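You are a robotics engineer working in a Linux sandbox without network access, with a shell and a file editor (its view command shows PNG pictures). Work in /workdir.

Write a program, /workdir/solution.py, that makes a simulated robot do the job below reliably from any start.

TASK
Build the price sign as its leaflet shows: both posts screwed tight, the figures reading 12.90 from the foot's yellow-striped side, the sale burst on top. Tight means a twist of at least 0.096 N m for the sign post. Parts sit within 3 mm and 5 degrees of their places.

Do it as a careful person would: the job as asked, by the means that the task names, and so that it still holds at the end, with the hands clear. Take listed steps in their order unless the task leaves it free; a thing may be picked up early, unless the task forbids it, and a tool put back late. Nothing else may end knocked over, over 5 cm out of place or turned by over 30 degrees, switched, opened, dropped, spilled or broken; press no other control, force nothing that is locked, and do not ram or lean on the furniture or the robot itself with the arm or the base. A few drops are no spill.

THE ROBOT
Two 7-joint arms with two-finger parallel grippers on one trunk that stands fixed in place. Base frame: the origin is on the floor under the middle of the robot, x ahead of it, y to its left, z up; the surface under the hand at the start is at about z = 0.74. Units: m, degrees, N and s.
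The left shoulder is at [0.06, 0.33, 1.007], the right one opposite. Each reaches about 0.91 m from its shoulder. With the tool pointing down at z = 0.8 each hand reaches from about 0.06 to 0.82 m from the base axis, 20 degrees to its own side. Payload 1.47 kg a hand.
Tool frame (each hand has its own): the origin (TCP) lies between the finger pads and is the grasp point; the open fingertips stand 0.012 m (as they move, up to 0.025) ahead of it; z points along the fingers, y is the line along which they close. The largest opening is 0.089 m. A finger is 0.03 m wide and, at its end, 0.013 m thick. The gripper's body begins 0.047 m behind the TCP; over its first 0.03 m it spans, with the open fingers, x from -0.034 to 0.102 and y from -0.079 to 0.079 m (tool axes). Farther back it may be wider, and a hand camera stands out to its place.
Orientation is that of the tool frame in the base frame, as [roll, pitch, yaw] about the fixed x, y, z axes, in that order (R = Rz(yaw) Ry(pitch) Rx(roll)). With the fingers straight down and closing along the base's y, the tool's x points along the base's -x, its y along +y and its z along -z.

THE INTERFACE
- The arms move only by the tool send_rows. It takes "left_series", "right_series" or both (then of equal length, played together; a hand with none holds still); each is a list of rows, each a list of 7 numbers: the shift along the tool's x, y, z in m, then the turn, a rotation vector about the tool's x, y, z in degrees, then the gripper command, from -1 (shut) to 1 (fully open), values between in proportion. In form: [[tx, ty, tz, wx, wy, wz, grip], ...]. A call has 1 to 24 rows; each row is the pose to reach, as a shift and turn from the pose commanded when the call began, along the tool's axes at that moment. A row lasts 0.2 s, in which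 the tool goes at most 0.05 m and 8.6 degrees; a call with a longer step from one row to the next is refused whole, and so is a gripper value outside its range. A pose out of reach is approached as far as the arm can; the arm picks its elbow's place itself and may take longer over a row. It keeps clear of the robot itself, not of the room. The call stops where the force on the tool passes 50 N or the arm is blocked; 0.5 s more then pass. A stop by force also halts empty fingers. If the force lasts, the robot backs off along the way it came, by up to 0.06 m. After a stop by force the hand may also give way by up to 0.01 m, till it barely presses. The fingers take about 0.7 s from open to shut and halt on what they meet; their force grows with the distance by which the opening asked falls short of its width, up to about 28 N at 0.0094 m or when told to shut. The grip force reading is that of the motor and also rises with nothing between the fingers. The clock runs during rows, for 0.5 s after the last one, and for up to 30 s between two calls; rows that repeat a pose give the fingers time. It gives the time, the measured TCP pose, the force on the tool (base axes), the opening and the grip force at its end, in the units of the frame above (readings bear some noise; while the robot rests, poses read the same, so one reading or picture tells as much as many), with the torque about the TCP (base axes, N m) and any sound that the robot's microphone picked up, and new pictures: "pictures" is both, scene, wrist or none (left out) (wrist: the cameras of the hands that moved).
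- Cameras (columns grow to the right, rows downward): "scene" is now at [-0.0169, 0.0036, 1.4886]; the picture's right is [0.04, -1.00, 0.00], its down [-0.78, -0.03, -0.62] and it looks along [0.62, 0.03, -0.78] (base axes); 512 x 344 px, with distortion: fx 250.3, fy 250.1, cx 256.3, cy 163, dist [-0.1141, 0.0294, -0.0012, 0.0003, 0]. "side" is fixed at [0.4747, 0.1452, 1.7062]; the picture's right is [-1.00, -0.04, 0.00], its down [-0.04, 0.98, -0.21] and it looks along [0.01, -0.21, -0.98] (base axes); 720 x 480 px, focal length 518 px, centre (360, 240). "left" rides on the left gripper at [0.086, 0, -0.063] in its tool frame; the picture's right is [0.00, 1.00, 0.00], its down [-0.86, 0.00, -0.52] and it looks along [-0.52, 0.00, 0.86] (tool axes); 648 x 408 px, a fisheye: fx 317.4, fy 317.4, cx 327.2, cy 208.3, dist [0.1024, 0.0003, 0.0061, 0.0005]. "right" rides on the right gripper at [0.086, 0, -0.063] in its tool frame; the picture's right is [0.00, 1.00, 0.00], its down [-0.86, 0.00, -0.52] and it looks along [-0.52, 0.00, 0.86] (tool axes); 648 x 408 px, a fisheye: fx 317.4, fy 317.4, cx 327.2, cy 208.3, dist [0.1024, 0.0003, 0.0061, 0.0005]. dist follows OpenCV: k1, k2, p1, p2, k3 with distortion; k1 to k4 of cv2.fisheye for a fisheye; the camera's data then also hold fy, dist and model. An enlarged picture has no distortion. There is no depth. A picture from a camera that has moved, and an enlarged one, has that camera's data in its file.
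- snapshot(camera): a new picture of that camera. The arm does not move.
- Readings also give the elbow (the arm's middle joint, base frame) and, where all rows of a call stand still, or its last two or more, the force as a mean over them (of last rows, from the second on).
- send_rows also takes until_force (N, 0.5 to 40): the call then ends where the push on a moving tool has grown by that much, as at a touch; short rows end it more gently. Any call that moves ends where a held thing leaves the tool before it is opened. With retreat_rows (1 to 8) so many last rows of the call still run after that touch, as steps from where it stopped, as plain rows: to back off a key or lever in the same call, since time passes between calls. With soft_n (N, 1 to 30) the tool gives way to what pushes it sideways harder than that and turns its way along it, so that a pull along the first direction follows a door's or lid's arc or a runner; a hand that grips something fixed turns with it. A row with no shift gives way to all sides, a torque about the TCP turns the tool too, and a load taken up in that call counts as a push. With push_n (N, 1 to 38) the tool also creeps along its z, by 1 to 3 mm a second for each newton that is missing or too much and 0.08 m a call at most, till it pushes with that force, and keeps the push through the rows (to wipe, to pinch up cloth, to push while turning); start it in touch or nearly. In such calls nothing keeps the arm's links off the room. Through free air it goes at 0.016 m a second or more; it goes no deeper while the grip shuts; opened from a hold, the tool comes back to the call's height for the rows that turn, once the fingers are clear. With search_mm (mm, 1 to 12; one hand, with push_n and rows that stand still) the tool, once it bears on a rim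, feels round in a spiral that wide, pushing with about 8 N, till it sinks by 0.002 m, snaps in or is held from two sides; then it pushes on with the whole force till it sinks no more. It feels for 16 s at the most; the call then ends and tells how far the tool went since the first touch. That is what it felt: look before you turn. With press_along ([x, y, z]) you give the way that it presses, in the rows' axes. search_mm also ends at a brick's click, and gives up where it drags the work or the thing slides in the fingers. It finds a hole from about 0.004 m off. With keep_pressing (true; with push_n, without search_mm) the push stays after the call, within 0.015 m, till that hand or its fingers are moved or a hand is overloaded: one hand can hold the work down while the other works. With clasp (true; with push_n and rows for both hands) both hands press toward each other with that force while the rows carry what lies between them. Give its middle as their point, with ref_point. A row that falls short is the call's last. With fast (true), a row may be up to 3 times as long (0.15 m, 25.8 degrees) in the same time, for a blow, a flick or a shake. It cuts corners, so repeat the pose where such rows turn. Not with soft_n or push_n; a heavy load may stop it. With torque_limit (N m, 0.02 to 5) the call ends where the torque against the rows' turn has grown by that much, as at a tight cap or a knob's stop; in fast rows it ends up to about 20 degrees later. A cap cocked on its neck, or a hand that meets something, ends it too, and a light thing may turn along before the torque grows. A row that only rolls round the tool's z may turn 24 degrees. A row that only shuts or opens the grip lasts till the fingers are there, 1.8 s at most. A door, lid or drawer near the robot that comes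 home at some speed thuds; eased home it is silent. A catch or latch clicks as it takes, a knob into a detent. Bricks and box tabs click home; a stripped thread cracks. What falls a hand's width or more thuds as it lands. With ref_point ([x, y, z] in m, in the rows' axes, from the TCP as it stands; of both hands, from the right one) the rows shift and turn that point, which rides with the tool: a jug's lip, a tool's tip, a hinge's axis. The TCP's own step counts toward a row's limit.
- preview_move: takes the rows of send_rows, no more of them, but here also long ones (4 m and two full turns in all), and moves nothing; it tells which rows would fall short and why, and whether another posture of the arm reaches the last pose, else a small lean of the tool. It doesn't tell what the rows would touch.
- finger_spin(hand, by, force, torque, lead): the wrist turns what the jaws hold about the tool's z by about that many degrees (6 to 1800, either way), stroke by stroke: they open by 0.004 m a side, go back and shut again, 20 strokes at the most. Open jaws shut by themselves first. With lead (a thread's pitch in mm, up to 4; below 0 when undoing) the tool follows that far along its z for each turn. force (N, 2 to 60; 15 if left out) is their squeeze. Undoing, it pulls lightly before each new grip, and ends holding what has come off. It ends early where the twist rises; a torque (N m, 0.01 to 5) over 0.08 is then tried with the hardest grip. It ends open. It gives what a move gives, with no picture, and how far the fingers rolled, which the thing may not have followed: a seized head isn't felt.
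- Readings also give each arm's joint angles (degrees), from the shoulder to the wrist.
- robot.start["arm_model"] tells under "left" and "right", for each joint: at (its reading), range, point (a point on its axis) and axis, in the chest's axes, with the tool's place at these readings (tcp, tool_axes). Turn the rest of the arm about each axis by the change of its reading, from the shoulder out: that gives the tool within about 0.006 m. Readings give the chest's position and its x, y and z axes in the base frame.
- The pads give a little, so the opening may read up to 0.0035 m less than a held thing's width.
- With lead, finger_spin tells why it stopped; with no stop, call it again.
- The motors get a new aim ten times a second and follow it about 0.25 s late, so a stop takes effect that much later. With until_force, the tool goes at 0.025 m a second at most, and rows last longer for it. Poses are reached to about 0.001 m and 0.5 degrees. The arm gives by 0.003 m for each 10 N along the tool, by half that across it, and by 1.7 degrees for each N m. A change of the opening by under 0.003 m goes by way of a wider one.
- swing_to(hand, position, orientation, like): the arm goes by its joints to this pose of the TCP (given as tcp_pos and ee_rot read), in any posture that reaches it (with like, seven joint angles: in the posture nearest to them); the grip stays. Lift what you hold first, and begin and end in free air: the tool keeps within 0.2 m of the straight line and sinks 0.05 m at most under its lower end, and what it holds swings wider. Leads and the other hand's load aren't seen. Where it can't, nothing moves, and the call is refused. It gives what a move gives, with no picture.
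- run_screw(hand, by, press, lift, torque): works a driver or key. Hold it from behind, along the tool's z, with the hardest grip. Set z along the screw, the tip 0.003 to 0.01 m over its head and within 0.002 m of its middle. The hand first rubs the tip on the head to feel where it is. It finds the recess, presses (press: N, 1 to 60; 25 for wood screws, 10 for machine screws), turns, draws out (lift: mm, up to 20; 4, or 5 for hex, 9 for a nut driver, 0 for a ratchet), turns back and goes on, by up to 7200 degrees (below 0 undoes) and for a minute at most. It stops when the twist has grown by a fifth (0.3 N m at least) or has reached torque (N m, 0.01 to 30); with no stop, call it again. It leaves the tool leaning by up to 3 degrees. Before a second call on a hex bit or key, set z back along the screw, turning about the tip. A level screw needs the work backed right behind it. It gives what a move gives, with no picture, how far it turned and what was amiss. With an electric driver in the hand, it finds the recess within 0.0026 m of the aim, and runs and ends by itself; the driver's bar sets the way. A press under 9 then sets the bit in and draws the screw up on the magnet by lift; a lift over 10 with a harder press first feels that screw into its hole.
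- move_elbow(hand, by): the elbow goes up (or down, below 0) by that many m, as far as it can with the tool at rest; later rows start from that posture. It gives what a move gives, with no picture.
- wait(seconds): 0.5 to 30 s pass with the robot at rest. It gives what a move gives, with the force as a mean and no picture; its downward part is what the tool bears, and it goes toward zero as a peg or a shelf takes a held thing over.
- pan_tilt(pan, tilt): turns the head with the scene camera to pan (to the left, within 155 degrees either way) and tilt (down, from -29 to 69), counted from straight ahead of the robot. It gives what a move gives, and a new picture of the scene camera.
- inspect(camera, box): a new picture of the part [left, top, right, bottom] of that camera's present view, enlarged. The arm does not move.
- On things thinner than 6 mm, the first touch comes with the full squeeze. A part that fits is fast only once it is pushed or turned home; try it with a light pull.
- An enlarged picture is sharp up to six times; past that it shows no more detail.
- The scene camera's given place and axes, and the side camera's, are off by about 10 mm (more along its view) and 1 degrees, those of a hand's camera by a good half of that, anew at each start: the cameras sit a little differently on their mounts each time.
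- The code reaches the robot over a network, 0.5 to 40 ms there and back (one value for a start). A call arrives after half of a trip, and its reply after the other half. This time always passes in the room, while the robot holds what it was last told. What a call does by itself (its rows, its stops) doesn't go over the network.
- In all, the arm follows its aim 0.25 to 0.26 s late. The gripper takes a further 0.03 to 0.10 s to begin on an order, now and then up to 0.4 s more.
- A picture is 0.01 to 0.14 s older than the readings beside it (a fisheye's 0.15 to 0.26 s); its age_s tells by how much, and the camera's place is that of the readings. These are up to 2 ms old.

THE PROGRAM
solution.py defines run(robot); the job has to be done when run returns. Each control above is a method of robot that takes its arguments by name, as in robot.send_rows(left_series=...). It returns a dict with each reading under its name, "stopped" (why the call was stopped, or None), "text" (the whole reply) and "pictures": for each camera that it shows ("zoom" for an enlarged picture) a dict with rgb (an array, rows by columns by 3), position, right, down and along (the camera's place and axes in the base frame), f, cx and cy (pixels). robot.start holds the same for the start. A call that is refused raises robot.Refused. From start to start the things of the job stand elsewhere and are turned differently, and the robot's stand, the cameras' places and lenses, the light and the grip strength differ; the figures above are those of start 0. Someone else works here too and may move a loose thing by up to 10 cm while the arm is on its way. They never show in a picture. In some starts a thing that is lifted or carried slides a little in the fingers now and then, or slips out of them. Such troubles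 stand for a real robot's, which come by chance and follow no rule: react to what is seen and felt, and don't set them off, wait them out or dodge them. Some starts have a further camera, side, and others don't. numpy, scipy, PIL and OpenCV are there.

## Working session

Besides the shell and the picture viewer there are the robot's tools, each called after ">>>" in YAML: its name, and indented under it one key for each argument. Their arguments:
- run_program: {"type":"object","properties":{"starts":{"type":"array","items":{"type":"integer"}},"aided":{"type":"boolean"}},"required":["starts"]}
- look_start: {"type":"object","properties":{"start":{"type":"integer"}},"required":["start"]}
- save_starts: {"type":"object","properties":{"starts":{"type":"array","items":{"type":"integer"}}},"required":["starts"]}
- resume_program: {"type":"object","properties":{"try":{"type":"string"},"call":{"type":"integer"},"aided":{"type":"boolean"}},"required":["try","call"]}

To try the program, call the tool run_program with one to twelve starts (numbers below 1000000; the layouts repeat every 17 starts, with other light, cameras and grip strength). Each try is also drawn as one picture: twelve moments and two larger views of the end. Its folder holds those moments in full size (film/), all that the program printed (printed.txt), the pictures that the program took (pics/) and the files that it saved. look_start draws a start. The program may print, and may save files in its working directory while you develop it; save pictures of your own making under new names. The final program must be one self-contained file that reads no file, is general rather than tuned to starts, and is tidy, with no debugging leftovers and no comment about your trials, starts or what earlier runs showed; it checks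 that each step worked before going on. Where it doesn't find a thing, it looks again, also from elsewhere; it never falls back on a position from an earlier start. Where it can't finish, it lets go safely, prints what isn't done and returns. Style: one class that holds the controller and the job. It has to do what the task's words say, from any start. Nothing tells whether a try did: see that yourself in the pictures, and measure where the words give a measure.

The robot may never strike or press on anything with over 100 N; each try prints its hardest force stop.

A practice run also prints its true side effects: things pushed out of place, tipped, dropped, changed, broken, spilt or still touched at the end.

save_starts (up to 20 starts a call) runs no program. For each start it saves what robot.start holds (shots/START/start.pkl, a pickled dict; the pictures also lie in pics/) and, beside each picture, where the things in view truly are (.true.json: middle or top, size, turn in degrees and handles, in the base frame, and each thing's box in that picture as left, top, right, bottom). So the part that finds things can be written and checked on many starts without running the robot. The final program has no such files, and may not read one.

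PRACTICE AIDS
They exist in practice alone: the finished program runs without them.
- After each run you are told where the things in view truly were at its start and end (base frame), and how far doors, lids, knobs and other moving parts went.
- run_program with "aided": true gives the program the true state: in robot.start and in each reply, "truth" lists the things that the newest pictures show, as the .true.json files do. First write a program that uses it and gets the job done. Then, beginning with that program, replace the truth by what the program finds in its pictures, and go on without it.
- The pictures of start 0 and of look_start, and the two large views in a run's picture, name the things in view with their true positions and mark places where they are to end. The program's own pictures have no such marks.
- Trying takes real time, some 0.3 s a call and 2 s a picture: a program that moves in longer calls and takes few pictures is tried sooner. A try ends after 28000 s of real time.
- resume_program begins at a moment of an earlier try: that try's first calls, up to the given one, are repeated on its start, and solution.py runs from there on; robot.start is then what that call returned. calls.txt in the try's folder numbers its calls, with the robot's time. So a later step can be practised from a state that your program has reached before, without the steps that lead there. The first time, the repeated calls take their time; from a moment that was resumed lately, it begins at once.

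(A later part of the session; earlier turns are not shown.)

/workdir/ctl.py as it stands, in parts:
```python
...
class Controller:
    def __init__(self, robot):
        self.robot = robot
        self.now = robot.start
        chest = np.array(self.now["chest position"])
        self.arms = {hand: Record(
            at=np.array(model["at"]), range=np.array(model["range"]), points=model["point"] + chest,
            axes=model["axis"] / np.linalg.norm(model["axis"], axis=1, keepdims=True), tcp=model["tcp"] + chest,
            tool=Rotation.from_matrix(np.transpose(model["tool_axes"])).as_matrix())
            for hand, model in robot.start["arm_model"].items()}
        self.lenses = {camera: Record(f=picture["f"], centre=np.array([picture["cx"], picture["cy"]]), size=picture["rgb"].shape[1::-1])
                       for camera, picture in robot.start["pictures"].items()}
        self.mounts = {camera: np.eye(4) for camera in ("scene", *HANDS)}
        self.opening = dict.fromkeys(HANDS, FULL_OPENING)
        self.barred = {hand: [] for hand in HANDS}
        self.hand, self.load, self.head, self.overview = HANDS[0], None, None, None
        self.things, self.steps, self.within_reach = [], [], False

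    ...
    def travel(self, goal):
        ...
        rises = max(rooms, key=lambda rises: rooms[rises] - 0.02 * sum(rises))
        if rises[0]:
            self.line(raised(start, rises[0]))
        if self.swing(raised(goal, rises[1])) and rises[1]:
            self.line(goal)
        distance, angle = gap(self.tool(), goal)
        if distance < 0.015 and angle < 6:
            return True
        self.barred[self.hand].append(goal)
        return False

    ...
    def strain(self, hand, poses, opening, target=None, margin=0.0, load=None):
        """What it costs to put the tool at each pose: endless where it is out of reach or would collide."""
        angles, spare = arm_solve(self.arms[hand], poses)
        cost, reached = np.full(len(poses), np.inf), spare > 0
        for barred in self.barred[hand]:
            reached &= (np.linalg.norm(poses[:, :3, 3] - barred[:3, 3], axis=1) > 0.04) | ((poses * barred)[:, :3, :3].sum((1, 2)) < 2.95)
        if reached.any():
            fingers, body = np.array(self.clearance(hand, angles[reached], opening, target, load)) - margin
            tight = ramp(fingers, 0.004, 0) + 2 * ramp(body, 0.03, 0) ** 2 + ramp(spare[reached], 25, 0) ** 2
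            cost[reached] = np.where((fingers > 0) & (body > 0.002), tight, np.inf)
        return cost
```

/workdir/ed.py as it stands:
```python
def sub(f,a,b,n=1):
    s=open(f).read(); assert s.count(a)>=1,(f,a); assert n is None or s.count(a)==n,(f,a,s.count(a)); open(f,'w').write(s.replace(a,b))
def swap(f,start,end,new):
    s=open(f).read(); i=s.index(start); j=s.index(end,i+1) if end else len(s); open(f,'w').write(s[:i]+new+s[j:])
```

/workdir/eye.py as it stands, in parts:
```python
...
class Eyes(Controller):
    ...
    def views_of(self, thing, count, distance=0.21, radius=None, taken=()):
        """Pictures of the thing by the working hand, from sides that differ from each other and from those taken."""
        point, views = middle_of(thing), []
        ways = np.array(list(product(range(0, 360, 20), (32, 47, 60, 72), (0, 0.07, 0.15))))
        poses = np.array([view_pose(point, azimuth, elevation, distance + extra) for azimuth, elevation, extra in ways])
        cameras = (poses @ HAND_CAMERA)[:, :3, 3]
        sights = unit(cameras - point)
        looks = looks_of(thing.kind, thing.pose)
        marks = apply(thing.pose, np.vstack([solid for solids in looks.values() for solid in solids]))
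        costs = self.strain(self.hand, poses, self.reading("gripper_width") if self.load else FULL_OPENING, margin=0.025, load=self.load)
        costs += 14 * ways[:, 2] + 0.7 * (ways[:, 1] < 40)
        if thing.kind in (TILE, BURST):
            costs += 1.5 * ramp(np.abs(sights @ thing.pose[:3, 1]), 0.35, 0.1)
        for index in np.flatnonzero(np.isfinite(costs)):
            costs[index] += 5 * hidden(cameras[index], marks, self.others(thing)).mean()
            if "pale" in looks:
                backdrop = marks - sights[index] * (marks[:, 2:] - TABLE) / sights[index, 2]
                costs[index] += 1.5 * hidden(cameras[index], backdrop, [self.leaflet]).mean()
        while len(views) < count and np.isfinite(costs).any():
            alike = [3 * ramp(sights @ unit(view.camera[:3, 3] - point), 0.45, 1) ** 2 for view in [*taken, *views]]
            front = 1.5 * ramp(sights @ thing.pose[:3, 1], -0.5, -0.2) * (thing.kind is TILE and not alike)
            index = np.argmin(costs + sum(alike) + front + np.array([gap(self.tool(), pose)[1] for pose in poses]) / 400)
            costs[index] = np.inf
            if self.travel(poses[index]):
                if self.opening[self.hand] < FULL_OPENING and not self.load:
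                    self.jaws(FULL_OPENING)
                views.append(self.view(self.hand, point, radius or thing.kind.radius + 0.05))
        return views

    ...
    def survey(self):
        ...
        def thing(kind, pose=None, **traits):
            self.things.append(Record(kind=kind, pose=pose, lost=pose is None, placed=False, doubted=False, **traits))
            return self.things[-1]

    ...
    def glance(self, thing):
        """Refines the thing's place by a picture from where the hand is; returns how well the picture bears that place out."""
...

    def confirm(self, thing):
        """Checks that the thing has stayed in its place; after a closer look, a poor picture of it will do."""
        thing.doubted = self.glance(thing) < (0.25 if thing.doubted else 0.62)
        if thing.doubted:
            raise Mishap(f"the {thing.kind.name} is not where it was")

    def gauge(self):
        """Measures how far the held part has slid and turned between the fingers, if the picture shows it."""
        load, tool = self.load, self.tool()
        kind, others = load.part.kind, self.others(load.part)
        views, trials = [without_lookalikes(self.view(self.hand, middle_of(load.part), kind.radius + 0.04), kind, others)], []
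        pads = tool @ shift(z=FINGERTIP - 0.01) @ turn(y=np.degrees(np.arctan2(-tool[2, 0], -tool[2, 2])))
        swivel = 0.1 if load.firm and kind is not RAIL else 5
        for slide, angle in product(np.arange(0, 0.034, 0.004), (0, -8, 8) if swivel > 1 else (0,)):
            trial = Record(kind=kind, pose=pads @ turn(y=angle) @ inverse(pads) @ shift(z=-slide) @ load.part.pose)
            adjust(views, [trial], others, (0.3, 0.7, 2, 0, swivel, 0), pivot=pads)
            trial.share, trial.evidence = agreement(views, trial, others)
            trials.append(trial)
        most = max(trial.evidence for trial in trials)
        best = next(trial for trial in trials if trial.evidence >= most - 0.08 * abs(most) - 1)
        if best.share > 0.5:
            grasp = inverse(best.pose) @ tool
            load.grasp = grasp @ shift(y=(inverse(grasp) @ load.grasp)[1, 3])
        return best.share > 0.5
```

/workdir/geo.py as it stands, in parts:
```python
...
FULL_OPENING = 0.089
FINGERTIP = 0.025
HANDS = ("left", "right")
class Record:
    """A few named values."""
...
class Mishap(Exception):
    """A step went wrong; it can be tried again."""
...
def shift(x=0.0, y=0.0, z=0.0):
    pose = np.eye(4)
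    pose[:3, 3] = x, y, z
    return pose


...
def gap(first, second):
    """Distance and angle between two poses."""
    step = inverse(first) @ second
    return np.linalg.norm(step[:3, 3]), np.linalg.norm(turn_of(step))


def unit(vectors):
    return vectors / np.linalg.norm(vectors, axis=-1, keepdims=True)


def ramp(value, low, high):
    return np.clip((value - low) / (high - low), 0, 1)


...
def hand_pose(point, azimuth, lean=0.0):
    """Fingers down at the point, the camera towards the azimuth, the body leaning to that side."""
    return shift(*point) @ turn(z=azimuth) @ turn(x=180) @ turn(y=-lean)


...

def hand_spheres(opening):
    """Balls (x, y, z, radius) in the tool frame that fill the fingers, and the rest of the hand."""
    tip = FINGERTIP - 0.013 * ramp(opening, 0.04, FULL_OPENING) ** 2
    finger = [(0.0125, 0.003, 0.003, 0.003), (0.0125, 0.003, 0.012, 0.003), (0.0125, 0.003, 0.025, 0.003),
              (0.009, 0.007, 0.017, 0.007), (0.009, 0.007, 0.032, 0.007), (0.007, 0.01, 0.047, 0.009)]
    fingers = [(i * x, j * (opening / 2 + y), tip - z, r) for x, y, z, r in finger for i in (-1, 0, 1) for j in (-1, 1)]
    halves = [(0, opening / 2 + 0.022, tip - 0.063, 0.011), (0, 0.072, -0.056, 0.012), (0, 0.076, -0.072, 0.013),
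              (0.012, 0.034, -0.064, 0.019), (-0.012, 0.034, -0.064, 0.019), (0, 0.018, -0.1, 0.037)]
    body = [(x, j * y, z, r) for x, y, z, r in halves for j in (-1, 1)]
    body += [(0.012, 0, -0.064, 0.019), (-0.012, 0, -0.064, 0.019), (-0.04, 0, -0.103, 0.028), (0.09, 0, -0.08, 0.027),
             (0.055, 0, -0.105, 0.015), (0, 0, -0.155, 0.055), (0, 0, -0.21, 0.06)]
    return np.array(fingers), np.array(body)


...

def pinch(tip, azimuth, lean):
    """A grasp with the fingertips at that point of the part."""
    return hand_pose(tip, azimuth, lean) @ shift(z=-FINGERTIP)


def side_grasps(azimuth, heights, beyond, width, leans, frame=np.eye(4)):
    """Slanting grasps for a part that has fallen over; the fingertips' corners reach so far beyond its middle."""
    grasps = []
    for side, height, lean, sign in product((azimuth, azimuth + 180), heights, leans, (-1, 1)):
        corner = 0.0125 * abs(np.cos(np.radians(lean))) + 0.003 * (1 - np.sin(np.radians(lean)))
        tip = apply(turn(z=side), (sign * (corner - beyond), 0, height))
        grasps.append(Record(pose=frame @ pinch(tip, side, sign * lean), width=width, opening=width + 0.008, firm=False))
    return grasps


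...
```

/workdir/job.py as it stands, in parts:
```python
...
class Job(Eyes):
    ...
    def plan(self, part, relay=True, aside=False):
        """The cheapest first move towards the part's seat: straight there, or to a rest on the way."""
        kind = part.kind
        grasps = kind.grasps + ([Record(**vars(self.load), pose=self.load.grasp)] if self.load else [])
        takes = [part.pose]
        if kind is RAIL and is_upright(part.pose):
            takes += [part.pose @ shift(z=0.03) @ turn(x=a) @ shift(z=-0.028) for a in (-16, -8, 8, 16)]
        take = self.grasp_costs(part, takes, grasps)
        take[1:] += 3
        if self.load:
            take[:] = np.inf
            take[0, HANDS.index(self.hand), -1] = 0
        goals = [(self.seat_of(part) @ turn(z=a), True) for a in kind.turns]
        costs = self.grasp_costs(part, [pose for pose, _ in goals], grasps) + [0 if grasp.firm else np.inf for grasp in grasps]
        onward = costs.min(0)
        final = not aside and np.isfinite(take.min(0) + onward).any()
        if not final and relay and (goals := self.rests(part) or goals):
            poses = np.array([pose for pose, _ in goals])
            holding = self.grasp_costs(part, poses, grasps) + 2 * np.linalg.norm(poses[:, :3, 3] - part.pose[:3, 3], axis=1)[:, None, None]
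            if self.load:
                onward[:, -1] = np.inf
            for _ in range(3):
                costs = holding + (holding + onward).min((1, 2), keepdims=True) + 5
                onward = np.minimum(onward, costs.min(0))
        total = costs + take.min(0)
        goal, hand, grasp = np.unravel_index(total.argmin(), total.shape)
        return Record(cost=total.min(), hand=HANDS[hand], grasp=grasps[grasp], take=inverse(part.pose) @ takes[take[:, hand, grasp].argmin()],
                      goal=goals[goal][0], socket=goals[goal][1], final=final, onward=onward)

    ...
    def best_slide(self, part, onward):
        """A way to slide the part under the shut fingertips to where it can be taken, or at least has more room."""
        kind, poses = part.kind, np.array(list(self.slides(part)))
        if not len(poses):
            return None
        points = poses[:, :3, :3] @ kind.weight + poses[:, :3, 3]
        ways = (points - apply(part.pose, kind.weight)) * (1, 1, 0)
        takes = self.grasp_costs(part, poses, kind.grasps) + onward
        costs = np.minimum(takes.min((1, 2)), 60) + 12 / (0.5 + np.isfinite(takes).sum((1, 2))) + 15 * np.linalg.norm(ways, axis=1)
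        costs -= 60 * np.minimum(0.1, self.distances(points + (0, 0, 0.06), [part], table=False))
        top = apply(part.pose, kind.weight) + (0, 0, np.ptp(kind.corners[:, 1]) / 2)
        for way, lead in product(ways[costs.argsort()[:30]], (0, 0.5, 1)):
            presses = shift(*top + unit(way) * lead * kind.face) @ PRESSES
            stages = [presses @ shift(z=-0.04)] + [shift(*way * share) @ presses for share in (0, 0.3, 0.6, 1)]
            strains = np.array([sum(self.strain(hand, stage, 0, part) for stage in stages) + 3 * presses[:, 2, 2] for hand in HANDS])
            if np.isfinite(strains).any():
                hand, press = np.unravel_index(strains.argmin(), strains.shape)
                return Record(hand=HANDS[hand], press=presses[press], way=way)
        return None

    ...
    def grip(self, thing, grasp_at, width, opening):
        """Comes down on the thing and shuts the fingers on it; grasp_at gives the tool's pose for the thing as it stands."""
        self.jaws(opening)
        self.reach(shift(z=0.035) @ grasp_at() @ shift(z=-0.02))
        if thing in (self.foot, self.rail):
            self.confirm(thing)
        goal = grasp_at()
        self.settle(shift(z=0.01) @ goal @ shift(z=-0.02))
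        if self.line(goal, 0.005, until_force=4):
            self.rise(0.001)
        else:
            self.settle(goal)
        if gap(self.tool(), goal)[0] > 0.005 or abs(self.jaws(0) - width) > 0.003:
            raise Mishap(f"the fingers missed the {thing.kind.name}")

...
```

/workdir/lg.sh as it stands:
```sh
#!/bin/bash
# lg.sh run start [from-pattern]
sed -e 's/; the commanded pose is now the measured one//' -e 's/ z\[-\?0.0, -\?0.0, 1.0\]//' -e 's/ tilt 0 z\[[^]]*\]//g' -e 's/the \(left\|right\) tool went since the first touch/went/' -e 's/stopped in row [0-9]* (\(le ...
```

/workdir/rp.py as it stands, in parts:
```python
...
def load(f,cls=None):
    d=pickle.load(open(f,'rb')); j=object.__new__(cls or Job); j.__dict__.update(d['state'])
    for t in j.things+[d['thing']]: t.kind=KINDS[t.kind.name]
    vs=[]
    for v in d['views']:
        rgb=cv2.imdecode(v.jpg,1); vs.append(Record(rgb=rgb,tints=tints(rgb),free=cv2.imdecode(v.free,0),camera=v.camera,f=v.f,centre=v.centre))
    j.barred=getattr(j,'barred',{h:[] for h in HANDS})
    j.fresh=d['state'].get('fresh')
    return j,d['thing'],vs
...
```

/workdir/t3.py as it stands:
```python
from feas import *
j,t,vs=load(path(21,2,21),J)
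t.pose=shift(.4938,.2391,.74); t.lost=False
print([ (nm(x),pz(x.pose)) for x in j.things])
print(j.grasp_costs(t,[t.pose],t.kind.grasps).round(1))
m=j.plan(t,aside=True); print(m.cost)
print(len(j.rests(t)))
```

```bash
cd /workdir && python - <<'E'
from ed import *
# fingertip model
sub('geo.py','''def hand_spheres(opening):
    """Balls (x, y, z, radius) in the tool frame that fill the fingers, and the rest of the hand."""
    tip = FINGERTIP - 0.013 * ramp(opening, 0.04, FULL_OPENING) ** 2
''','''def fingertip(opening):
    """How far the fingertips stand ahead of the tool's origin; they swing back as they open."""
    return FINGERTIP - 2.7 * max(0, opening - 0.02) ** 2


def hand_spheres(opening):
    """Balls (x, y, z, radius) in the tool frame that fill the fingers, and the rest of the hand."""
    tip = fingertip(opening)
''')
sub('geo.py','''def pinch(tip, azimuth, lean):
    """A grasp with the fingertips at that point of the part."""
    return hand_pose(tip, azimuth, lean) @ shift(z=-FINGERTIP)''','''def pinch(tip, azimuth, lean, width=0.0):
    """A grasp with the fingertips at that point of the part."""
    return hand_pose(tip, azimuth, lean) @ shift(z=-fingertip(width))''')
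sub('geo.py','pinch(tip, side, sign * lean), width','pinch(tip, side, sign * lean, width), width')
# confirm
swap('eye.py','    def confirm(self, thing):','    def gauge(self):','''    def confirm(self, thing):
        """Checks that the thing has stayed in its place; a poor picture will do if a closer look has borne out one like it."""
        pose, doubt = thing.pose, thing.doubt
        least = 0.6 * doubt.share if doubt and gap(doubt.pose, pose)[0] < 0.004 else 0.62
        share = self.glance(thing)
        thing.doubt = Record(pose=pose, share=share) if share < least else None
        if thing.doubt:
            raise Mishap(f"the {thing.kind.name} is not where it was")

''')
sub('eye.py','doubted=False','doubt=None')
# shunned poses
sub('ctl.py','self.barred = {hand: [] for hand in HANDS}','self.shunned = {hand: [] for hand in HANDS}')
sub('ctl.py','self.barred[self.hand].append(goal)','self.shunned[self.hand].append((goal, np.inf))')
sub('ctl.py','''        for barred in self.barred[hand]:
            reached &= (np.linalg.norm(poses[:, :3, 3] - barred[:3, 3], axis=1) > 0.04) | ((poses * barred)[:, :3, :3].sum((1, 2)) < 2.95)
''','')
sub('ctl.py','''            cost[reached] = np.where((fingers > 0) & (body > 0.002), tight, np.inf)
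''','''            cost[reached] = np.where((fingers > 0) & (body > 0.002), tight, np.inf)
        for pose, penalty in self.shunned[hand]:
            cost[alike(poses, pose, 0.03)] += penalty
''')
sub('geo.py','''def unit(vectors):''','''def alike(poses, pose, distance):
    """Which of the poses are within the distance of this one, and turned nearly as it is."""
    return (np.linalg.norm(poses[:, :3, 3] - pose[:3, 3], axis=1) < distance) & ((poses * pose)[:, :3, :3].sum((1, 2)) > 2.95)


def unit(vectors):''')
sub('eye.py','''            alike = [3 *''','''            overlap = [3 *''')
sub('eye.py','and not alike)','and not overlap)')
sub('eye.py','sum(alike)','sum(overlap)')
sub('job.py','''            raise Mishap(f"the fingers missed''','''            self.shunned[self.hand].append((goal, 1.5))
            raise Mishap(f"the fingers missed''')
sub('job.py','''[:, None, None]
            if self.load:
                onward[:, -1] = np.inf
''','''[:, None, None]
            holding[[not socket for _, socket in goals]] += 1
            if self.load:
                onward[:, -1] = np.inf
            else:
                holding[alike(poses, part.pose, 0.015)] = np.inf
''')
sub('job.py','''(0, 0, np.ptp(kind.corners[:, 1]) / 2)''','''(0, 0, np.min(np.ptp(kind.corners, axis=0) / (2 * np.abs(part.pose[2, :3]) + 1e-9)))''')
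sub('rp.py',"j.barred=getattr(j,'barred',{h:[] for h in HANDS})","j.shunned=getattr(j,'shunned',{h:[] for h in HANDS})")
E
python t3.py | tail -2; cp devstub.py solution.py
```

```text
inf
48
```

>>> run_program:
  starts: [38,39,41,43,45,50,4,8,11,12]
  aided: true

```text
start 38: the program ran to its end; ended at 1069 s after 700 calls; force stops 0; side effects: none; picture: runs/023_start38/film.png
truly, at the start (base frame, m): sign foot middle [0.709, 0.167, 0.754], turned -37.0 degrees; figure rail middle [0.699, -0.025, 0.759], turned -67.0 degrees; figure one tile middle [0.554, -0.007, 0.776], turned -45.0 degrees; figure two tile middle [0.696, -0.149, 0.776], turned -45.0 degrees; figure nine tile middle [0.506, 0.04, 0.776], turned -45.0 degrees; figure zero tile middle [0.601, -0.054, 0.776], turned -45.0 degrees; sale burst middle [0.855, -0.029, 0.812], turned -45.0 degrees; sign post middle [0.542, 0.21, 0.789], turned -45.0 degrees; sign post middle [0.599, 0.267, 0.789], turned -45.0 degrees; figure five tile middle [0.459, 0.088, 0.776], turned -45.0 degrees; figure seven tile middle [0.648, -0.102, 0.776], turned -45.0 degrees
truly, at the end (base frame, m): sign foot middle [0.659, 0.101, 0.754], turned 9.0 degrees; figure rail middle [0.659, 0.101, 0.847], turned 10.0 degrees; figure one tile middle [0.582, 0.087, 0.87], turned 10.0 degrees; figure two tile middle [0.626, 0.095, 0.87], turned 10.0 degrees; figure nine tile middle [0.693, 0.105, 0.87], turned 10.0 degrees; figure zero tile middle [0.736, 0.114, 0.87], turned 10.0 degrees; sale burst middle [0.658, 0.102, 0.907], turned 10.0 degrees; sign post middle [0.719, 0.111, 0.799], turned 129.0 degrees; sign post middle [0.6, 0.091, 0.799], turned -45.0 degrees
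truly, parts that move: pink tray left inner wall turns from 90 (shut) to 0 (open) degrees: 0 at the start, 0 to 0 on the way, 0 at the end; pink tray left wall top turns from 90 (shut) to 0 (open) degrees: 0 at the start, 0 to 0 on the way, 0 at the end; pink tray left front ear turns from 90 (shut) to 0 (open) degrees: 0 at the start, 0 to 0 on the way, 0 at the end; pink tray left outer wall turns from 90 (shut) to 0 (open) degrees: 0 at the start, 0 to 0 on the way, 0 at the end; pink tray left back ear turns from 90 (shut) to 0 (open) degrees: 0 at the start, 0 to 0 on the way, 0 at the end
The sign is built.

start 39: the program ran to its end; ended at 897 s after 587 calls; force stops 0; side effects: none; picture: runs/023_start39/film.png
truly, at the start (base frame, m): sign foot middle [0.633, 0.057, 0.754], turned 105.0 degrees; figure rail middle [0.537, -0.015, 0.759], turned 136.0 degrees; figure one tile middle [0.483, -0.078, 0.776], turned -45.0 degrees; figure two tile middle [0.625, -0.22, 0.776], turned -45.0 degrees; figure nine tile middle [0.436, -0.03, 0.776], turned -45.0 degrees; figure zero tile middle [0.53, -0.125, 0.776], turned -45.0 degrees; sale burst middle [0.784, -0.099, 0.812], turned -45.0 degrees; sign post middle [0.472, 0.139, 0.789], turned -45.0 degrees; sign post middle [0.528, 0.196, 0.789], turned -45.0 degrees; figure seven tile middle [0.578, -0.172, 0.776], turned -45.0 degrees; figure five tile middle [0.388, 0.017, 0.776], turned -45.0 degrees
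truly, at the end (base frame, m): sign foot middle [0.633, 0.057, 0.754], turned 105.0 degrees; figure rail middle [0.633, 0.056, 0.847], turned 105.0 degrees; figure one tile middle [0.654, -0.019, 0.87], turned 105.0 degrees; figure two tile middle [0.642, 0.024, 0.87], turned 105.0 degrees; figure nine tile middle [0.624, 0.09, 0.87], turned 105.0 degrees; figure zero tile middle [0.613, 0.132, 0.87], turned 105.0 degrees; sale burst middle [0.633, 0.056, 0.907], turned -75.0 degrees; sign post middle [0.617, 0.115, 0.799], turned -157.0 degrees; sign post middle [0.649, -0.001, 0.799], turned -102.0 degrees
truly, parts that move: pink tray left inner wall turns from 90 (shut) to 0 (open) degrees: 0 at the start, 0 to 0 on the way, 0 at the end; pink tray left wall top turns from 90 (shut) to 0 (open) degrees: 0 at the start, 0 to 0 on the way, 0 at the end; pink tray left front ear turns from 90 (shut) to 0 (open) degrees: 0 at the start, 0 to 0 on the way, 0 at the end; pink tray left outer wall turns from 90 (shut) to 0 (open) degrees: 0 at the start, 0 to 0 on the way, 0 at the end; pink tray left back ear turns from 90 (shut) to 0 (open) degrees: 0 at the start, 0 to 0 on the way, 0 at the end
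The sign is built.

start 41: the program ran to its end; ended at 840 s after 530 calls; force stops 0; side effects: none; picture: runs/023_start41/film.png
truly, at the start (base frame, m): sign foot middle [0.676, 0.051, 0.754], turned -60.0 degrees; figure rail middle [0.551, -0.017, 0.759], turned -57.0 degrees; figure one tile middle [0.483, -0.078, 0.776], turned -45.0 degrees; figure two tile middle [0.625, -0.22, 0.776], turned -45.0 degrees; figure nine tile middle [0.436, -0.03, 0.776], turned -45.0 degrees; figure zero tile middle [0.53, -0.125, 0.776], turned -45.0 degrees; sale burst middle [0.784, -0.099, 0.812], turned -45.0 degrees; sign post middle [0.472, 0.139, 0.789], turned -45.0 degrees; sign post middle [0.528, 0.196, 0.789], turned -45.0 degrees; figure seven tile middle [0.578, -0.172, 0.776], turned -45.0 degrees; figure five tile middle [0.388, 0.017, 0.776], turned -45.0 degrees
truly, at the end (base frame, m): sign foot middle [0.647, 0.096, 0.754], turned -59.0 degrees; figure rail middle [0.647, 0.096, 0.847], turned -59.0 degrees; figure one tile middle [0.607, 0.163, 0.87], turned -59.0 degrees; figure two tile middle [0.63, 0.125, 0.87], turned -59.0 degrees; figure nine tile middle [0.664, 0.066, 0.87], turned -59.0 degrees; figure zero tile middle [0.687, 0.029, 0.87], turned -59.0 degrees; sale burst middle [0.646, 0.095, 0.907], turned -59.0 degrees; sign post middle [0.678, 0.045, 0.799], turned -113.0 degrees; sign post middle [0.616, 0.148, 0.799], turned -113.0 degrees
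truly, parts that move: pink tray left inner wall turns from 90 (shut) to 0 (open) degrees: 0 at the start, 0 to 0 on the way, 0 at the end; pink tray left wall top turns from 90 (shut) to 0 (open) degrees: 0 at the start, 0 to 0 on the way, 0 at the end; pink tray left front ear turns from 90 (shut) to 0 (open) degrees: 0 at the start, 0 to 0 on the way, 0 at the end; pink tray left outer wall turns from 90 (shut) to 0 (open) degrees: 0 at the start, 0 to 0 on the way, 0 at the end; pink tray left back ear turns from 90 (shut) to 0 (open) degrees: 0 at the start, 0 to 0 on the way, 0 at the end
The sign is built.

start 43: the program ran to its end; ended at 770 s after 514 calls; force stops 0; side effects: none; picture: runs/023_start43/film.png
truly, at the start (base frame, m): sign foot middle [0.52, 0.064, 0.754], turned 54.0 degrees; figure rail middle [0.708, -0.154, 0.759], turned -41.0 degrees; figure one tile middle [0.483, -0.078, 0.776], turned -45.0 degrees; figure two tile middle [0.625, -0.22, 0.776], turned -45.0 degrees; figure nine tile middle [0.436, -0.03, 0.776], turned -45.0 degrees; figure zero tile middle [0.53, -0.125, 0.776], turned -45.0 degrees; sale burst middle [0.784, -0.099, 0.812], turned -45.0 degrees; sign post middle [0.472, 0.139, 0.789], turned -45.0 degrees; sign post middle [0.528, 0.196, 0.789], turned -45.0 degrees; figure five tile middle [0.388, 0.017, 0.776], turned -45.0 degrees; figure seven tile middle [0.578, -0.172, 0.776], turned -45.0 degrees; price sign leaflet middle [0.753, 0.186, 0.873], turned -52.0 degrees
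truly, at the end (base frame, m): sign foot middle [0.52, 0.064, 0.754], turned 54.0 degrees; figure rail middle [0.521, 0.064, 0.847], turned 54.0 degrees; figure one tile middle [0.476, 0.001, 0.87], turned 54.0 degrees; figure two tile middle [0.501, 0.037, 0.87], turned 54.0 degrees; figure nine tile middle [0.541, 0.092, 0.87], turned 54.0 degrees; figure zero tile middle [0.566, 0.128, 0.87], turned 54.0 degrees; sale burst middle [0.519, 0.065, 0.907], turned 54.0 degrees; sign post middle [0.556, 0.112, 0.799], turned 2.0 degrees; sign post middle [0.485, 0.015, 0.799], turned 152.0 degrees
truly, parts that move: pink tray left inner wall turns from 90 (shut) to 0 (open) degrees: 0 at the start, 0 to 0 on the way, 0 at the end; pink tray left wall top turns from 90 (shut) to 0 (open) degrees: 0 at the start, 0 to 0 on the way, 0 at the end; pink tray left front ear turns from 90 (shut) to 0 (open) degrees: 0 at the start, 0 to 0 on the way, 0 at the end; pink tray left outer wall turns from 90 (shut) to 0 (open) degrees: 0 at the start, 0 to 0 on the way, 0 at the end; pink tray left back ear turns from 90 (shut) to 0 (open) degrees: 0 at the start, 0 to 0 on the way, 0 at the end
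The sign is built.

start 45: the program ran to its end; ended at 1076 s after 700 calls; force stops 0; side effects: none; picture: runs/023_start45/film.png
truly, at the start (base frame, m): sign foot middle [0.689, 0.127, 0.754], turned 142.0 degrees; figure rail middle [0.645, 0.013, 0.759], turned 125.0 degrees; figure one tile middle [0.518, -0.042, 0.776], turned -45.0 degrees; figure two tile middle [0.661, -0.184, 0.776], turned -45.0 degrees; figure nine tile middle [0.471, 0.005, 0.776], turned -45.0 degrees; figure zero tile middle [0.566, -0.09, 0.776], turned -45.0 degrees; sale burst middle [0.82, -0.064, 0.812], turned -45.0 degrees; sign post middle [0.507, 0.175, 0.789], turned -45.0 degrees; sign post middle [0.564, 0.231, 0.789], turned -45.0 degrees; figure five tile middle [0.424, 0.052, 0.776], turned -45.0 degrees; figure seven tile middle [0.613, -0.137, 0.776], turned -45.0 degrees
truly, at the end (base frame, m): sign foot middle [0.649, 0.11, 0.754], turned 117.0 degrees; figure rail middle [0.648, 0.111, 0.847], turned 117.0 degrees; figure one tile middle [0.683, 0.041, 0.87], turned 117.0 degrees; figure two tile middle [0.663, 0.081, 0.87], turned 117.0 degrees; figure nine tile middle [0.633, 0.141, 0.87], turned 117.0 degrees; figure zero tile middle [0.613, 0.18, 0.87], turned 117.0 degrees; sale burst middle [0.648, 0.111, 0.907], turned -63.0 degrees; sign post middle [0.622, 0.164, 0.799], turned -145.0 degrees; sign post middle [0.676, 0.057, 0.799], turned -116.0 degrees
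truly, parts that move: pink tray left inner wall turns from 90 (shut) to 0 (open) degrees: 0 at the start, 0 to 0 on the way, 0 at the end; pink tray left wall top turns from 90 (shut) to 0 (open) degrees: 0 at the start, 0 to 0 on the way, 0 at the end; pink tray left front ear turns from 90 (shut) to 0 (open) degrees: 0 at the start, 0 to 0 on the way, 0 at the end; pink tray left outer wall turns from 90 (shut) to 0 (open) degrees: 0 at the start, 0 to 0 on the way, 0 at the end; pink tray left back ear turns from 90 (shut) to 0 (open) degrees: 0 at the start, 0 to 0 on the way, 0 at the end
The sign is built.

start 50: the program ran to its end; ended at 925 s after 606 calls; force stops 0; side effects: none; picture: runs/023_start50/film.png
truly, at the start (base frame, m): sign foot middle [0.712, 0.024, 0.754], turned -35.0 degrees; figure rail middle [0.632, -0.061, 0.759], turned -53.0 degrees; figure one tile middle [0.518, -0.113, 0.776], turned -45.0 degrees; figure two tile middle [0.66, -0.255, 0.776], turned -45.0 degrees; figure nine tile middle [0.471, -0.066, 0.776], turned -45.0 degrees; figure zero tile middle [0.566, -0.16, 0.776], turned -45.0 degrees; sale burst middle [0.82, -0.135, 0.812], turned -45.0 degrees; sign post middle [0.507, 0.104, 0.789], turned -45.0 degrees; sign post middle [0.564, 0.161, 0.789], turned -45.0 degrees; figure five tile middle [0.424, -0.018, 0.776], turned -45.0 degrees; figure seven tile middle [0.613, -0.208, 0.776], turned -45.0 degrees
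truly, at the end (base frame, m): sign foot middle [0.613, -0.006, 0.754], turned -1.0 degrees; figure rail middle [0.613, -0.006, 0.847], turned -1.0 degrees; figure one tile middle [0.535, -0.006, 0.87], turned -1.0 degrees; figure two tile middle [0.579, -0.005, 0.87], turned -1.0 degrees; figure nine tile middle [0.647, -0.008, 0.87], turned -1.0 degrees; figure zero tile middle [0.691, -0.008, 0.87], turned -1.0 degrees; sale burst middle [0.613, -0.006, 0.907], turned -1.0 degrees; sign post middle [0.673, -0.007, 0.799], turned 35.0 degrees; sign post middle [0.553, -0.004, 0.799], turned -57.0 degrees
truly, parts that move: pink tray left inner wall turns from 90 (shut) to 0 (open) degrees: 0 at the start, 0 to 0 on the way, 0 at the end; pink tray left wall top turns from 90 (shut) to 0 (open) degrees: 0 at the start, 0 to 0 on the way, 0 at the end; pink tray left front ear turns from 90 (shut) to 0 (open) degrees: 0 at the start, 0 to 0 on the way, 0 at the end; pink tray left outer wall turns from 90 (shut) to 0 (open) degrees: 0 at the start, 0 to 0 on the way, 0 at the end; pink tray left back ear turns from 90 (shut) to 0 (open) degrees: 0 at the start, 0 to 0 on the way, 0 at the end
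The sign is built.

start 4: the program ran to its end; ended at 4630 s after 4234 calls; force stops 0; side effects: none; picture: runs/023_start4/film.png
truly, at the start (base frame, m): sign foot middle [0.709, 0.167, 0.754], turned -37.0 degrees; figure rail middle [0.699, -0.025, 0.759], turned -67.0 degrees; figure one tile middle [0.554, -0.007, 0.776], turned -45.0 degrees; figure two tile middle [0.696, -0.149, 0.776], turned -45.0 degrees; figure nine tile middle [0.506, 0.04, 0.776], turned -45.0 degrees; figure zero tile middle [0.601, -0.054, 0.776], turned -45.0 degrees; sale burst middle [0.855, -0.029, 0.812], turned -45.0 degrees; sign post middle [0.542, 0.21, 0.789], turned -45.0 degrees; sign post middle [0.599, 0.267, 0.789], turned -45.0 degrees; figure five tile middle [0.459, 0.088, 0.776], turned -45.0 degrees; figure seven tile middle [0.648, -0.102, 0.776], turned -45.0 degrees
truly, at the end (base frame, m): sign foot middle [0.709, 0.167, 0.754], turned -37.0 degrees; figure rail middle [0.699, -0.025, 0.759], turned -67.0 degrees; figure one tile middle [0.554, -0.007, 0.776], turned -45.0 degrees; figure two tile middle [0.696, -0.149, 0.776], turned -45.0 degrees; figure nine tile middle [0.506, 0.04, 0.776], turned -45.0 degrees; figure zero tile middle [0.601, -0.054, 0.776], turned -45.0 degrees; sale burst middle [0.855, -0.029, 0.812], turned -45.0 degrees; sign post middle [0.542, 0.21, 0.789], turned -45.0 degrees; sign post middle [0.599, 0.267, 0.789], turned -45.0 degrees
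truly, parts that move: pink tray left inner wall turns from 90 (shut) to 0 (open) degrees: 0 at the start, 0 to 0 on the way, 0 at the end; pink tray left wall top turns from 90 (shut) to 0 (open) degrees: 0 at the start, 0 to 0 on the way, 0 at the end; pink tray left front ear turns from 90 (shut) to 0 (open) degrees: 0 at the start, 0 to 0 on the way, 0 at the end; pink tray left outer wall turns from 90 (shut) to 0 (open) degrees: 0 at the start, 0 to 0 on the way, 0 at the end; pink tray left back ear turns from 90 (shut) to 0 (open) degrees: 0 at the start, 0 to 0 on the way, 0 at the end
Not done, because the pictures of the table disagree. Still to be fitted: everything.

start 8: the program ran to its end; ended at 862 s after 541 calls; force stops 0; side effects: none; picture: runs/023_start8/film.png
truly, at the start (base frame, m): sign foot middle [0.654, 0.106, 0.754], turned -41.0 degrees; figure rail middle [0.767, -0.195, 0.759], turned -134.0 degrees; figure one tile middle [0.518, -0.042, 0.776], turned -45.0 degrees; figure two tile middle [0.661, -0.184, 0.776], turned -45.0 degrees; figure nine tile middle [0.471, 0.005, 0.776], turned -45.0 degrees; figure zero tile middle [0.566, -0.09, 0.776], turned -45.0 degrees; sale burst middle [0.82, -0.064, 0.812], turned -45.0 degrees; sign post middle [0.507, 0.175, 0.789], turned -45.0 degrees; sign post middle [0.564, 0.231, 0.789], turned -45.0 degrees; figure seven tile middle [0.613, -0.137, 0.776], turned -45.0 degrees; figure five tile middle [0.424, 0.052, 0.776], turned -45.0 degrees
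truly, at the end (base frame, m): sign foot middle [0.654, 0.106, 0.754], turned -41.0 degrees; figure rail middle [0.654, 0.107, 0.847], turned -40.0 degrees; figure one tile middle [0.594, 0.157, 0.87], turned -40.0 degrees; figure two tile middle [0.628, 0.128, 0.87], turned -40.0 degrees; figure nine tile middle [0.68, 0.085, 0.87], turned -40.0 degrees; figure zero tile middle [0.713, 0.056, 0.87], turned -40.0 degrees; sale burst middle [0.654, 0.107, 0.907], turned -40.0 degrees; sign post middle [0.7, 0.067, 0.799], turned 176.0 degrees; sign post middle [0.609, 0.145, 0.799], turned -93.0 degrees
truly, parts that move: pink tray left inner wall turns from 90 (shut) to 0 (open) degrees: 0 at the start, 0 to 0 on the way, 0 at the end; pink tray left wall top turns from 90 (shut) to 0 (open) degrees: 0 at the start, 0 to 0 on the way, 0 at the end; pink tray left front ear turns from 90 (shut) to 0 (open) degrees: 0 at the start, 0 to 0 on the way, 0 at the end; pink tray left outer wall turns from 90 (shut) to 0 (open) degrees: 0 at the start, 0 to 0 on the way, 0 at the end; pink tray left back ear turns from 90 (shut) to 0 (open) degrees: 0 at the start, 0 to 0 on the way, 0 at the end; pink tray front wall turns from 90 (shut) to 0 (open) degrees: 0 at the start, 0 to 0 on the way, 0 at the end
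The sign is built.

start 11: the program ran to its end; ended at 932 s after 591 calls; force stops 0; side effects: none; picture: runs/023_start11/film.png
truly, at the start (base frame, m): sign foot middle [0.689, 0.127, 0.754], turned 142.0 degrees; figure rail middle [0.645, 0.013, 0.759], turned 125.0 degrees; figure one tile middle [0.518, -0.042, 0.776], turned -45.0 degrees; figure two tile middle [0.661, -0.184, 0.776], turned -45.0 degrees; figure nine tile middle [0.471, 0.005, 0.776], turned -45.0 degrees; figure zero tile middle [0.566, -0.09, 0.776], turned -45.0 degrees; sale burst middle [0.82, -0.064, 0.812], turned -45.0 degrees; sign post middle [0.507, 0.175, 0.789], turned -45.0 degrees; sign post middle [0.564, 0.231, 0.789], turned -45.0 degrees; figure five tile middle [0.424, 0.052, 0.776], turned -45.0 degrees; figure seven tile middle [0.613, -0.137, 0.776], turned -45.0 degrees; price sign leaflet middle [0.818, 0.273, 0.873], turned -42.0 degrees
truly, at the end (base frame, m): sign foot middle [0.648, 0.11, 0.754], turned 116.0 degrees; figure rail middle [0.648, 0.11, 0.847], turned 116.0 degrees; figure one tile middle [0.682, 0.04, 0.87], turned 116.0 degrees; figure two tile middle [0.663, 0.08, 0.87], turned 116.0 degrees; figure nine tile middle [0.633, 0.14, 0.87], turned 116.0 degrees; figure zero tile middle [0.614, 0.181, 0.87], turned 116.0 degrees; sale burst middle [0.649, 0.111, 0.907], turned -64.0 degrees; sign post middle [0.622, 0.164, 0.799], turned -147.0 degrees; sign post middle [0.675, 0.056, 0.799], turned -115.0 degrees
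truly, parts that move: pink tray left inner wall turns from 90 (shut) to 0 (open) degrees: 0 at the start, 0 to 0 on the way, 0 at the end; pink tray left wall top turns from 90 (shut) to 0 (open) degrees: 0 at the start, 0 to 0 on the way, 0 at the end; pink tray left front ear turns from 90 (shut) to 0 (open) degrees: 0 at the start, 0 to 0 on the way, 0 at the end; pink tray left outer wall turns from 90 (shut) to 0 (open) degrees: 0 at the start, 0 to 0 on the way, 0 at the end; pink tray left back ear turns from 90 (shut) to 0 (open) degrees: 0 at the start, 0 to 0 on the way, 0 at the end
The sign is built.

start 12: the program ran to its end; ended at 959 s after 625 calls; force stops 0; side effects: none; picture: runs/023_start12/film.png
truly, at the start (base frame, m): sign foot middle [0.628, 0.076, 0.754], turned 165.0 degrees; figure rail middle [0.76, -0.141, 0.759], turned -73.0 degrees; figure one tile middle [0.518, -0.042, 0.776], turned -45.0 degrees; figure two tile middle [0.661, -0.184, 0.776], turned -45.0 degrees; figure nine tile middle [0.471, 0.005, 0.776], turned -45.0 degrees; figure zero tile middle [0.566, -0.09, 0.776], turned -45.0 degrees; sale burst middle [0.82, -0.064, 0.812], turned -45.0 degrees; sign post middle [0.507, 0.175, 0.789], turned -45.0 degrees; sign post middle [0.564, 0.231, 0.789], turned -45.0 degrees; figure seven tile middle [0.613, -0.137, 0.776], turned -45.0 degrees; figure five tile middle [0.424, 0.052, 0.776], turned -45.0 degrees
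truly, at the end (base frame, m): sign foot middle [0.627, 0.076, 0.754], turned 165.0 degrees; figure rail middle [0.626, 0.076, 0.847], turned 165.0 degrees; figure one tile middle [0.702, 0.056, 0.87], turned 165.0 degrees; figure two tile middle [0.659, 0.068, 0.87], turned 165.0 degrees; figure nine tile middle [0.594, 0.085, 0.87], turned 165.0 degrees; figure zero tile middle [0.551, 0.096, 0.87], turned 165.0 degrees; sale burst middle [0.626, 0.078, 0.907], turned -15.0 degrees; sign post middle [0.685, 0.06, 0.799], turned -67.0 degrees; sign post middle [0.569, 0.092, 0.799], turned -70.0 degrees
truly, parts that move: pink tray left inner wall turns from 90 (shut) to 0 (open) degrees: 0 at the start, 0 to 0 on the way, 0 at the end; pink tray left wall top turns from 90 (shut) to 0 (open) degrees: 0 at the start, 0 to 0 on the way, 0 at the end; pink tray left front ear turns from 90 (shut) to 0 (open) degrees: 0 at the start, 0 to 0 on the way, 0 at the end; pink tray left outer wall turns from 90 (shut) to 0 (open) degrees: 0 at the start, 0 to 0 on the way, 0 at the end; pink tray left back ear turns from 90 (shut) to 0 (open) degrees: 0 at the start, 0 to 0 on the way, 0 at the end; pink tray front wall turns from 90 (shut) to 0 (open) degrees: 0 at the start, 0 to 0 on the way, 0 at the end
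The sign is built.
```

```bash
cd /workdir; ./lg.sh 23 4 | head -30; for s in 38 39 41 43 45 50 8 11 12; do echo == $s; ./lg.sh 23 $s 170 | grep "MISHAP\|<<<<\|UNREACH\|REFUSED\|LOW\|SLIDE\|lower.*False\|heard\|likely\|EXC\|exam.*False" | head -14; done
```

```text
6 c6 [1] spot leaflet [854. 216.8 740. ] yaw -43.7 z[-0.0, -0.45, 0.89] 
6 c6 [1] spot row of tiles [603.6 -24. 740. ] yaw 135.5 
6 c6 [1] spot foot [746. 179.2 740. ] yaw -35.5 | err [23.1 31.4 0.5] 1.5 <<<<<
6 c6 [2] spot rail [716.4 -17.6 756. ] yaw -69.6 | err [-0.9 18.9 16.5] -2.6 <<<<<
6 c6 [2] spot burst in its stand [911.6 -21.6 740. ] yaw 127.5 
8 c25 [3] likely pair of posts [(0.65, [596, 258, 786])]
45 c46 [4] MISHAP the pictures of the table disagree
57 c53 [5] spot leaflet [854. 216.8 740. ] yaw -43.7 z[-0.0, -0.45, 0.89] 
57 c53 [5] spot row of tiles [606. -24. 740.] yaw 135.5 
57 c53 [5] spot foot [746. 180. 740.] yaw -35.5 | err [22.6 32.1 0.5] 1.5 <<<<<
57 c53 [5] spot rail [716.4 -17.6 756. ] yaw -69.6 | err [-0.9 18.9 16.5] -2.6 <<<<<
57 c53 [5] spot burst in its stand [911.6 -21.6 740. ] yaw 127.5 
59 c72 [7] likely pair of posts [(0.65, [596, 258, 786])]
96 c93 [8] MISHAP the pictures of the table disagree
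108 c100 [9] spot leaflet [854. 216.8 740. ] yaw -43.7 z[-0.0, -0.45, 0.89] 
108 c100 [9] spot row of tiles [606. -24. 740.] yaw 135.5 
108 c100 [9] spot foot [743.6 181.6 740. ] yaw -35.5 | err [19.7 32. 0.5] 1.5 <<<<<
108 c100 [10] spot rail [716.4 -17.6 756. ] yaw -69.6 | err [-0.9 18.9 16.5] -2.6 <<<<<
108 c100 [10] spot burst in its stand [911.6 -21.6 740. ] yaw 127.5 
110 c119 [11] likely pair of posts [(0.65, [596, 258, 786])]
148 c140 [12] MISHAP the pictures of the table disagree
159 c147 [13] spot leaflet [854. 216.8 740. ] yaw -43.7 z[-0.0, -0.45, 0.89] 
159 c147 [13] spot row of tiles [606. -24. 740.] yaw 135.5 
159 c147 [13] spot foot [746. 180. 740.] yaw -35.5 | err [22.6 32.1 0.5] 1.5 <<<<<
159 c147 [13] spot rail [716.4 -17.6 756. ] yaw -69.6 | err [-0.9 18.9 16.5] -2.6 <<<<<
159 c147 [13] spot burst in its stand [911.6 -21.6 740. ] yaw 127.5 
161 c166 [14] likely pair of posts [(0.65, [596, 258, 786])]
198 c187 [16] MISHAP the pictures of the table disagree
210 c194 [16] spot leaflet [854. 216.8 740. ] yaw -43.7 z[-0.0, -0.45, 0.89] 
210 c194 [16] spot row of tiles [606. -24. 740.] yaw 135.5 
== 38
12 c7 [1] spot foot [707.6 178.4 740. ] yaw -35.5 | err [-7.8 8.5 0.5] 1.5 <<<<<
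12 c7 [1] spot rail [695.6 -10.4 740. ] yaw -69.6 | err [-14.9 1.9 0.5] -2.6 <<<<<
14 c27 [2] likely pair of posts [(0.5, [565, 248, 786])]
100 c93 [8] likely pair of posts [(0.62, [570, 238, 786]), (0.49, [604, 227, 786])]
394 c241 [29] lower post False off [ 1.2 0.9 37.5]
437 c269 [30] MISHAP the post slipped out of the fingers
454 c302 [33] likely post [(0.8, [697, 121, 798]), (0.53, [714, 433, 782])]
496 c331 [35] lower post False off [-0.1 1. 41.8]
897 c585 [44] gauge 45 tile0 True share 0.31 [-0. 0. 0.8] [0. 0. 0.] | err [-0. -0.4 4.2] -0.3 tilt 2 z[0.883, 0.94] <<<<<
955 c623 [45] conf 49 rail LOW share 0.47 moved 0.0 0.0 | err [-1. -1.1 -0.5] -0.5
955 c624 [46] gauge 50 burst True share 0.92 [-0. 0. 2.4] [ 0. 0. -0.] | err [-1.3 -0. 2.9] -0.3 <<<<<
== 39
6 c6 [1] spot foot [633.2 65.6 740. ] yaw 106.1 | err [ 8.2 -2.6 0.5] 1.1 <<<<<
6 c6 [2] spot rail [541.2 -5.6 740. ] yaw -43.2 | err [-3.4 9.7 0.5] 0.8 <<<<<
8 c26 [3] likely pair of posts [(0.73, [502, 175, 786])]
78 c92 [8] likely pair of posts [(0.75, [500, 166, 786]), (0.42, [492, 103, 786])]
377 c212 [20] MISHAP the fingers missed the rail
455 c257 [25] lower rail False off [-0.3 -1.2 3.8]
521 c311 [27] lower tile1 False off [23.7 -0.9 44.9]
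528 c317 [28] gauge 25 tile1 False share 0.03 [0. 0. 0.] [-0. -0. -0.] | err [ -0.3 -0. -29.4] 0.3 tilt 1 z[0.822, 0.878] <<<<<
790 c513 [35] gauge 49 burst True share 0.85 [ 0.1 -0. -16.7] [-0. -0. 0.] | err [ 1.1 -0.2 3.3] -0.6 <<<<<
== 41
6 c6 [1] spot foot [669.2 54.4 740. ] yaw -60.4 | err [-6.3 -4.2 0.5] -0.4 <<<<<
6 c6 [2] spot rail [542.8 -12. 740. ] yaw -56.4 | err [-8.7 -4.1 0.5] 0.6 <<<<<
8 c26 [3] likely pair of posts [(0.73, [492, 170, 786])]
83 c92 [9] likely pair of posts [(0.73, [500, 166, 786]), (0.42, [433, 152, 786])]
== 43
6 c6 [1] spot foot [521.2 68. 740. ] yaw 56.2 | err [4. 1.2 0.5] 2.2 <<<<<
6 c6 [2] spot rail [ 711.6 -148. 740. ] yaw -43.2 | err [-1.5 6.8 0.5] -2.2 <<<<<
8 c27 [3] likely pair of posts [(0.43, [510, 133, 786])]
80 c94 [8] likely pair of posts [(0.42, [451, 174, 786]), (0.42, [510, 133, 786])]
627 c406 [29] conf 33 rail LOW share 0.31 moved 0.0 0.0 | err [-1.6 0.1 -0.5] -0.2
== 45
6 c6 [1] spot foot [683.6 126.4 740. ] yaw 143.5 | err [4. 3.7 0.5] 1.5 <<<<<
6 c6 [2] spot rail [642.8 18.4 740. ] yaw -56.4 | err [-5.7 1.2 0.5] -1.4 <<<<<
8 c27 [3] likely pair of posts [(0.74, [528, 200, 786])]
83 c93 [8] likely pair of posts [(0.7, [535, 202, 786]), (0.52, [577, 191, 786])]
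562 c320 [34] lower tile1 False off [18.7 0.3 44.5]
568 c323 [34] MISHAP the tile slipped out of the fingers
597 c364 [38] likely tile1 [(0.85, [498, -87, 758]), (0.6, [471, -85, 784])]
792 c498 [44] gauge 39 tile2 False share 0.34 [0. 0. 0.] [ 0. -0. 0.] | err [-2. -0.4 4. ] -0.1 tilt 1 z[0.883, 0.94] <<<<<
956 c622 [49] gauge 54 burst True share 0.90 [ -0. 0. -17.] [0. 0. 0.] | err [-0.9 -0.6 10.1] 0.1 <<<<<
== 50
6 c6 [1] spot foot [699.6 24.8 740. ] yaw -35.5 | err [-10.6 -6.5 0.5] -0.5 <<<<<
6 c6 [2] spot rail [618. -58.4 740. ] yaw -56.4 | err [ -9.9 -10.2 0.5] -3.4 <<<<<
8 c27 [3] likely pair of posts [(0.71, [524, 135, 786])]
80 c93 [8] likely pair of posts [(0.71, [536, 131, 786]), (0.41, [489, 139, 786])]
148 c130 [21] MISHAP the rail slipped out of the fingers
464 c282 [35] likely rail [(0.82, [610, -94, 760]), (0.62, [654, -110, 760])]
== 8
6 c6 [1] spot foot [670. 92. 740.] yaw -41.7 | err [21.3 0.2 0.5] -0.7 <<<<<
6 c6 [1] spot rail [ 786. -210.4 740. ] yaw -135.6 | err [-2.8 24.3 0.5] -1.6 <<<<<
8 c26 [2] likely pair of posts [(0.41, [518, 200, 786])]
86 c93 [8] likely pair of posts [(0.41, [471, 187, 786]), (0.4, [535, 202, 786])]
== 11
7 c6 [1] spot foot [714. 119.2 740. ] yaw 143.5 | err [-24.7 -8.6 0.5] 1.5 <<<<<
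7 c6 [2] spot rail [667.6 4. 740. ] yaw -56.4 | err [20. 13.8 0.5] -1.4 <<<<<
9 c25 [2] likely pair of posts [(0.71, [548, 199, 786])]
90 c91 [8] likely pair of posts [(0.69, [535, 204, 786]), (0.5, [576, 193, 786])]
719 c441 [38] conf 35 rail None share 0.94 moved 1.9 0.2 | err [-2.5 0.2 -0.5] -0.2 <<<<<
== 12
6 c6 [1] spot foot [619.6 79.2 740. ] yaw 162.3 | err [ 9. -0.5 0.5] -2.7 <<<<<
6 c6 [2] spot rail [ 746. -132. 740.] yaw 105.6 | err [12.4 11.1 0.5] -1.4 <<<<<
8 c26 [3] likely pair of posts [(0.49, [526, 204, 786])]
82 c92 [8] likely pair of posts [(0.57, [536, 200, 786]), (0.4, [532, 140, 786])]
399 c218 [20] ! REFUSED swing_to it found no way there; nothing moved
625 c380 [27] MISHAP the tile slipped out of the fingers
682 c438 [31] likely tile0 [(0.9, [576, -26, 742]), (0.63, [541, -25, 784])]
721 c461 [35] gauge 38 tile0 True share 0.51 [ 0. -0.2 1.5] [-7. -0. 0.] | err [-0.1 -0.8 2.7] -0.0 tilt 90 z[0.785, 0.79] <<<<<
```

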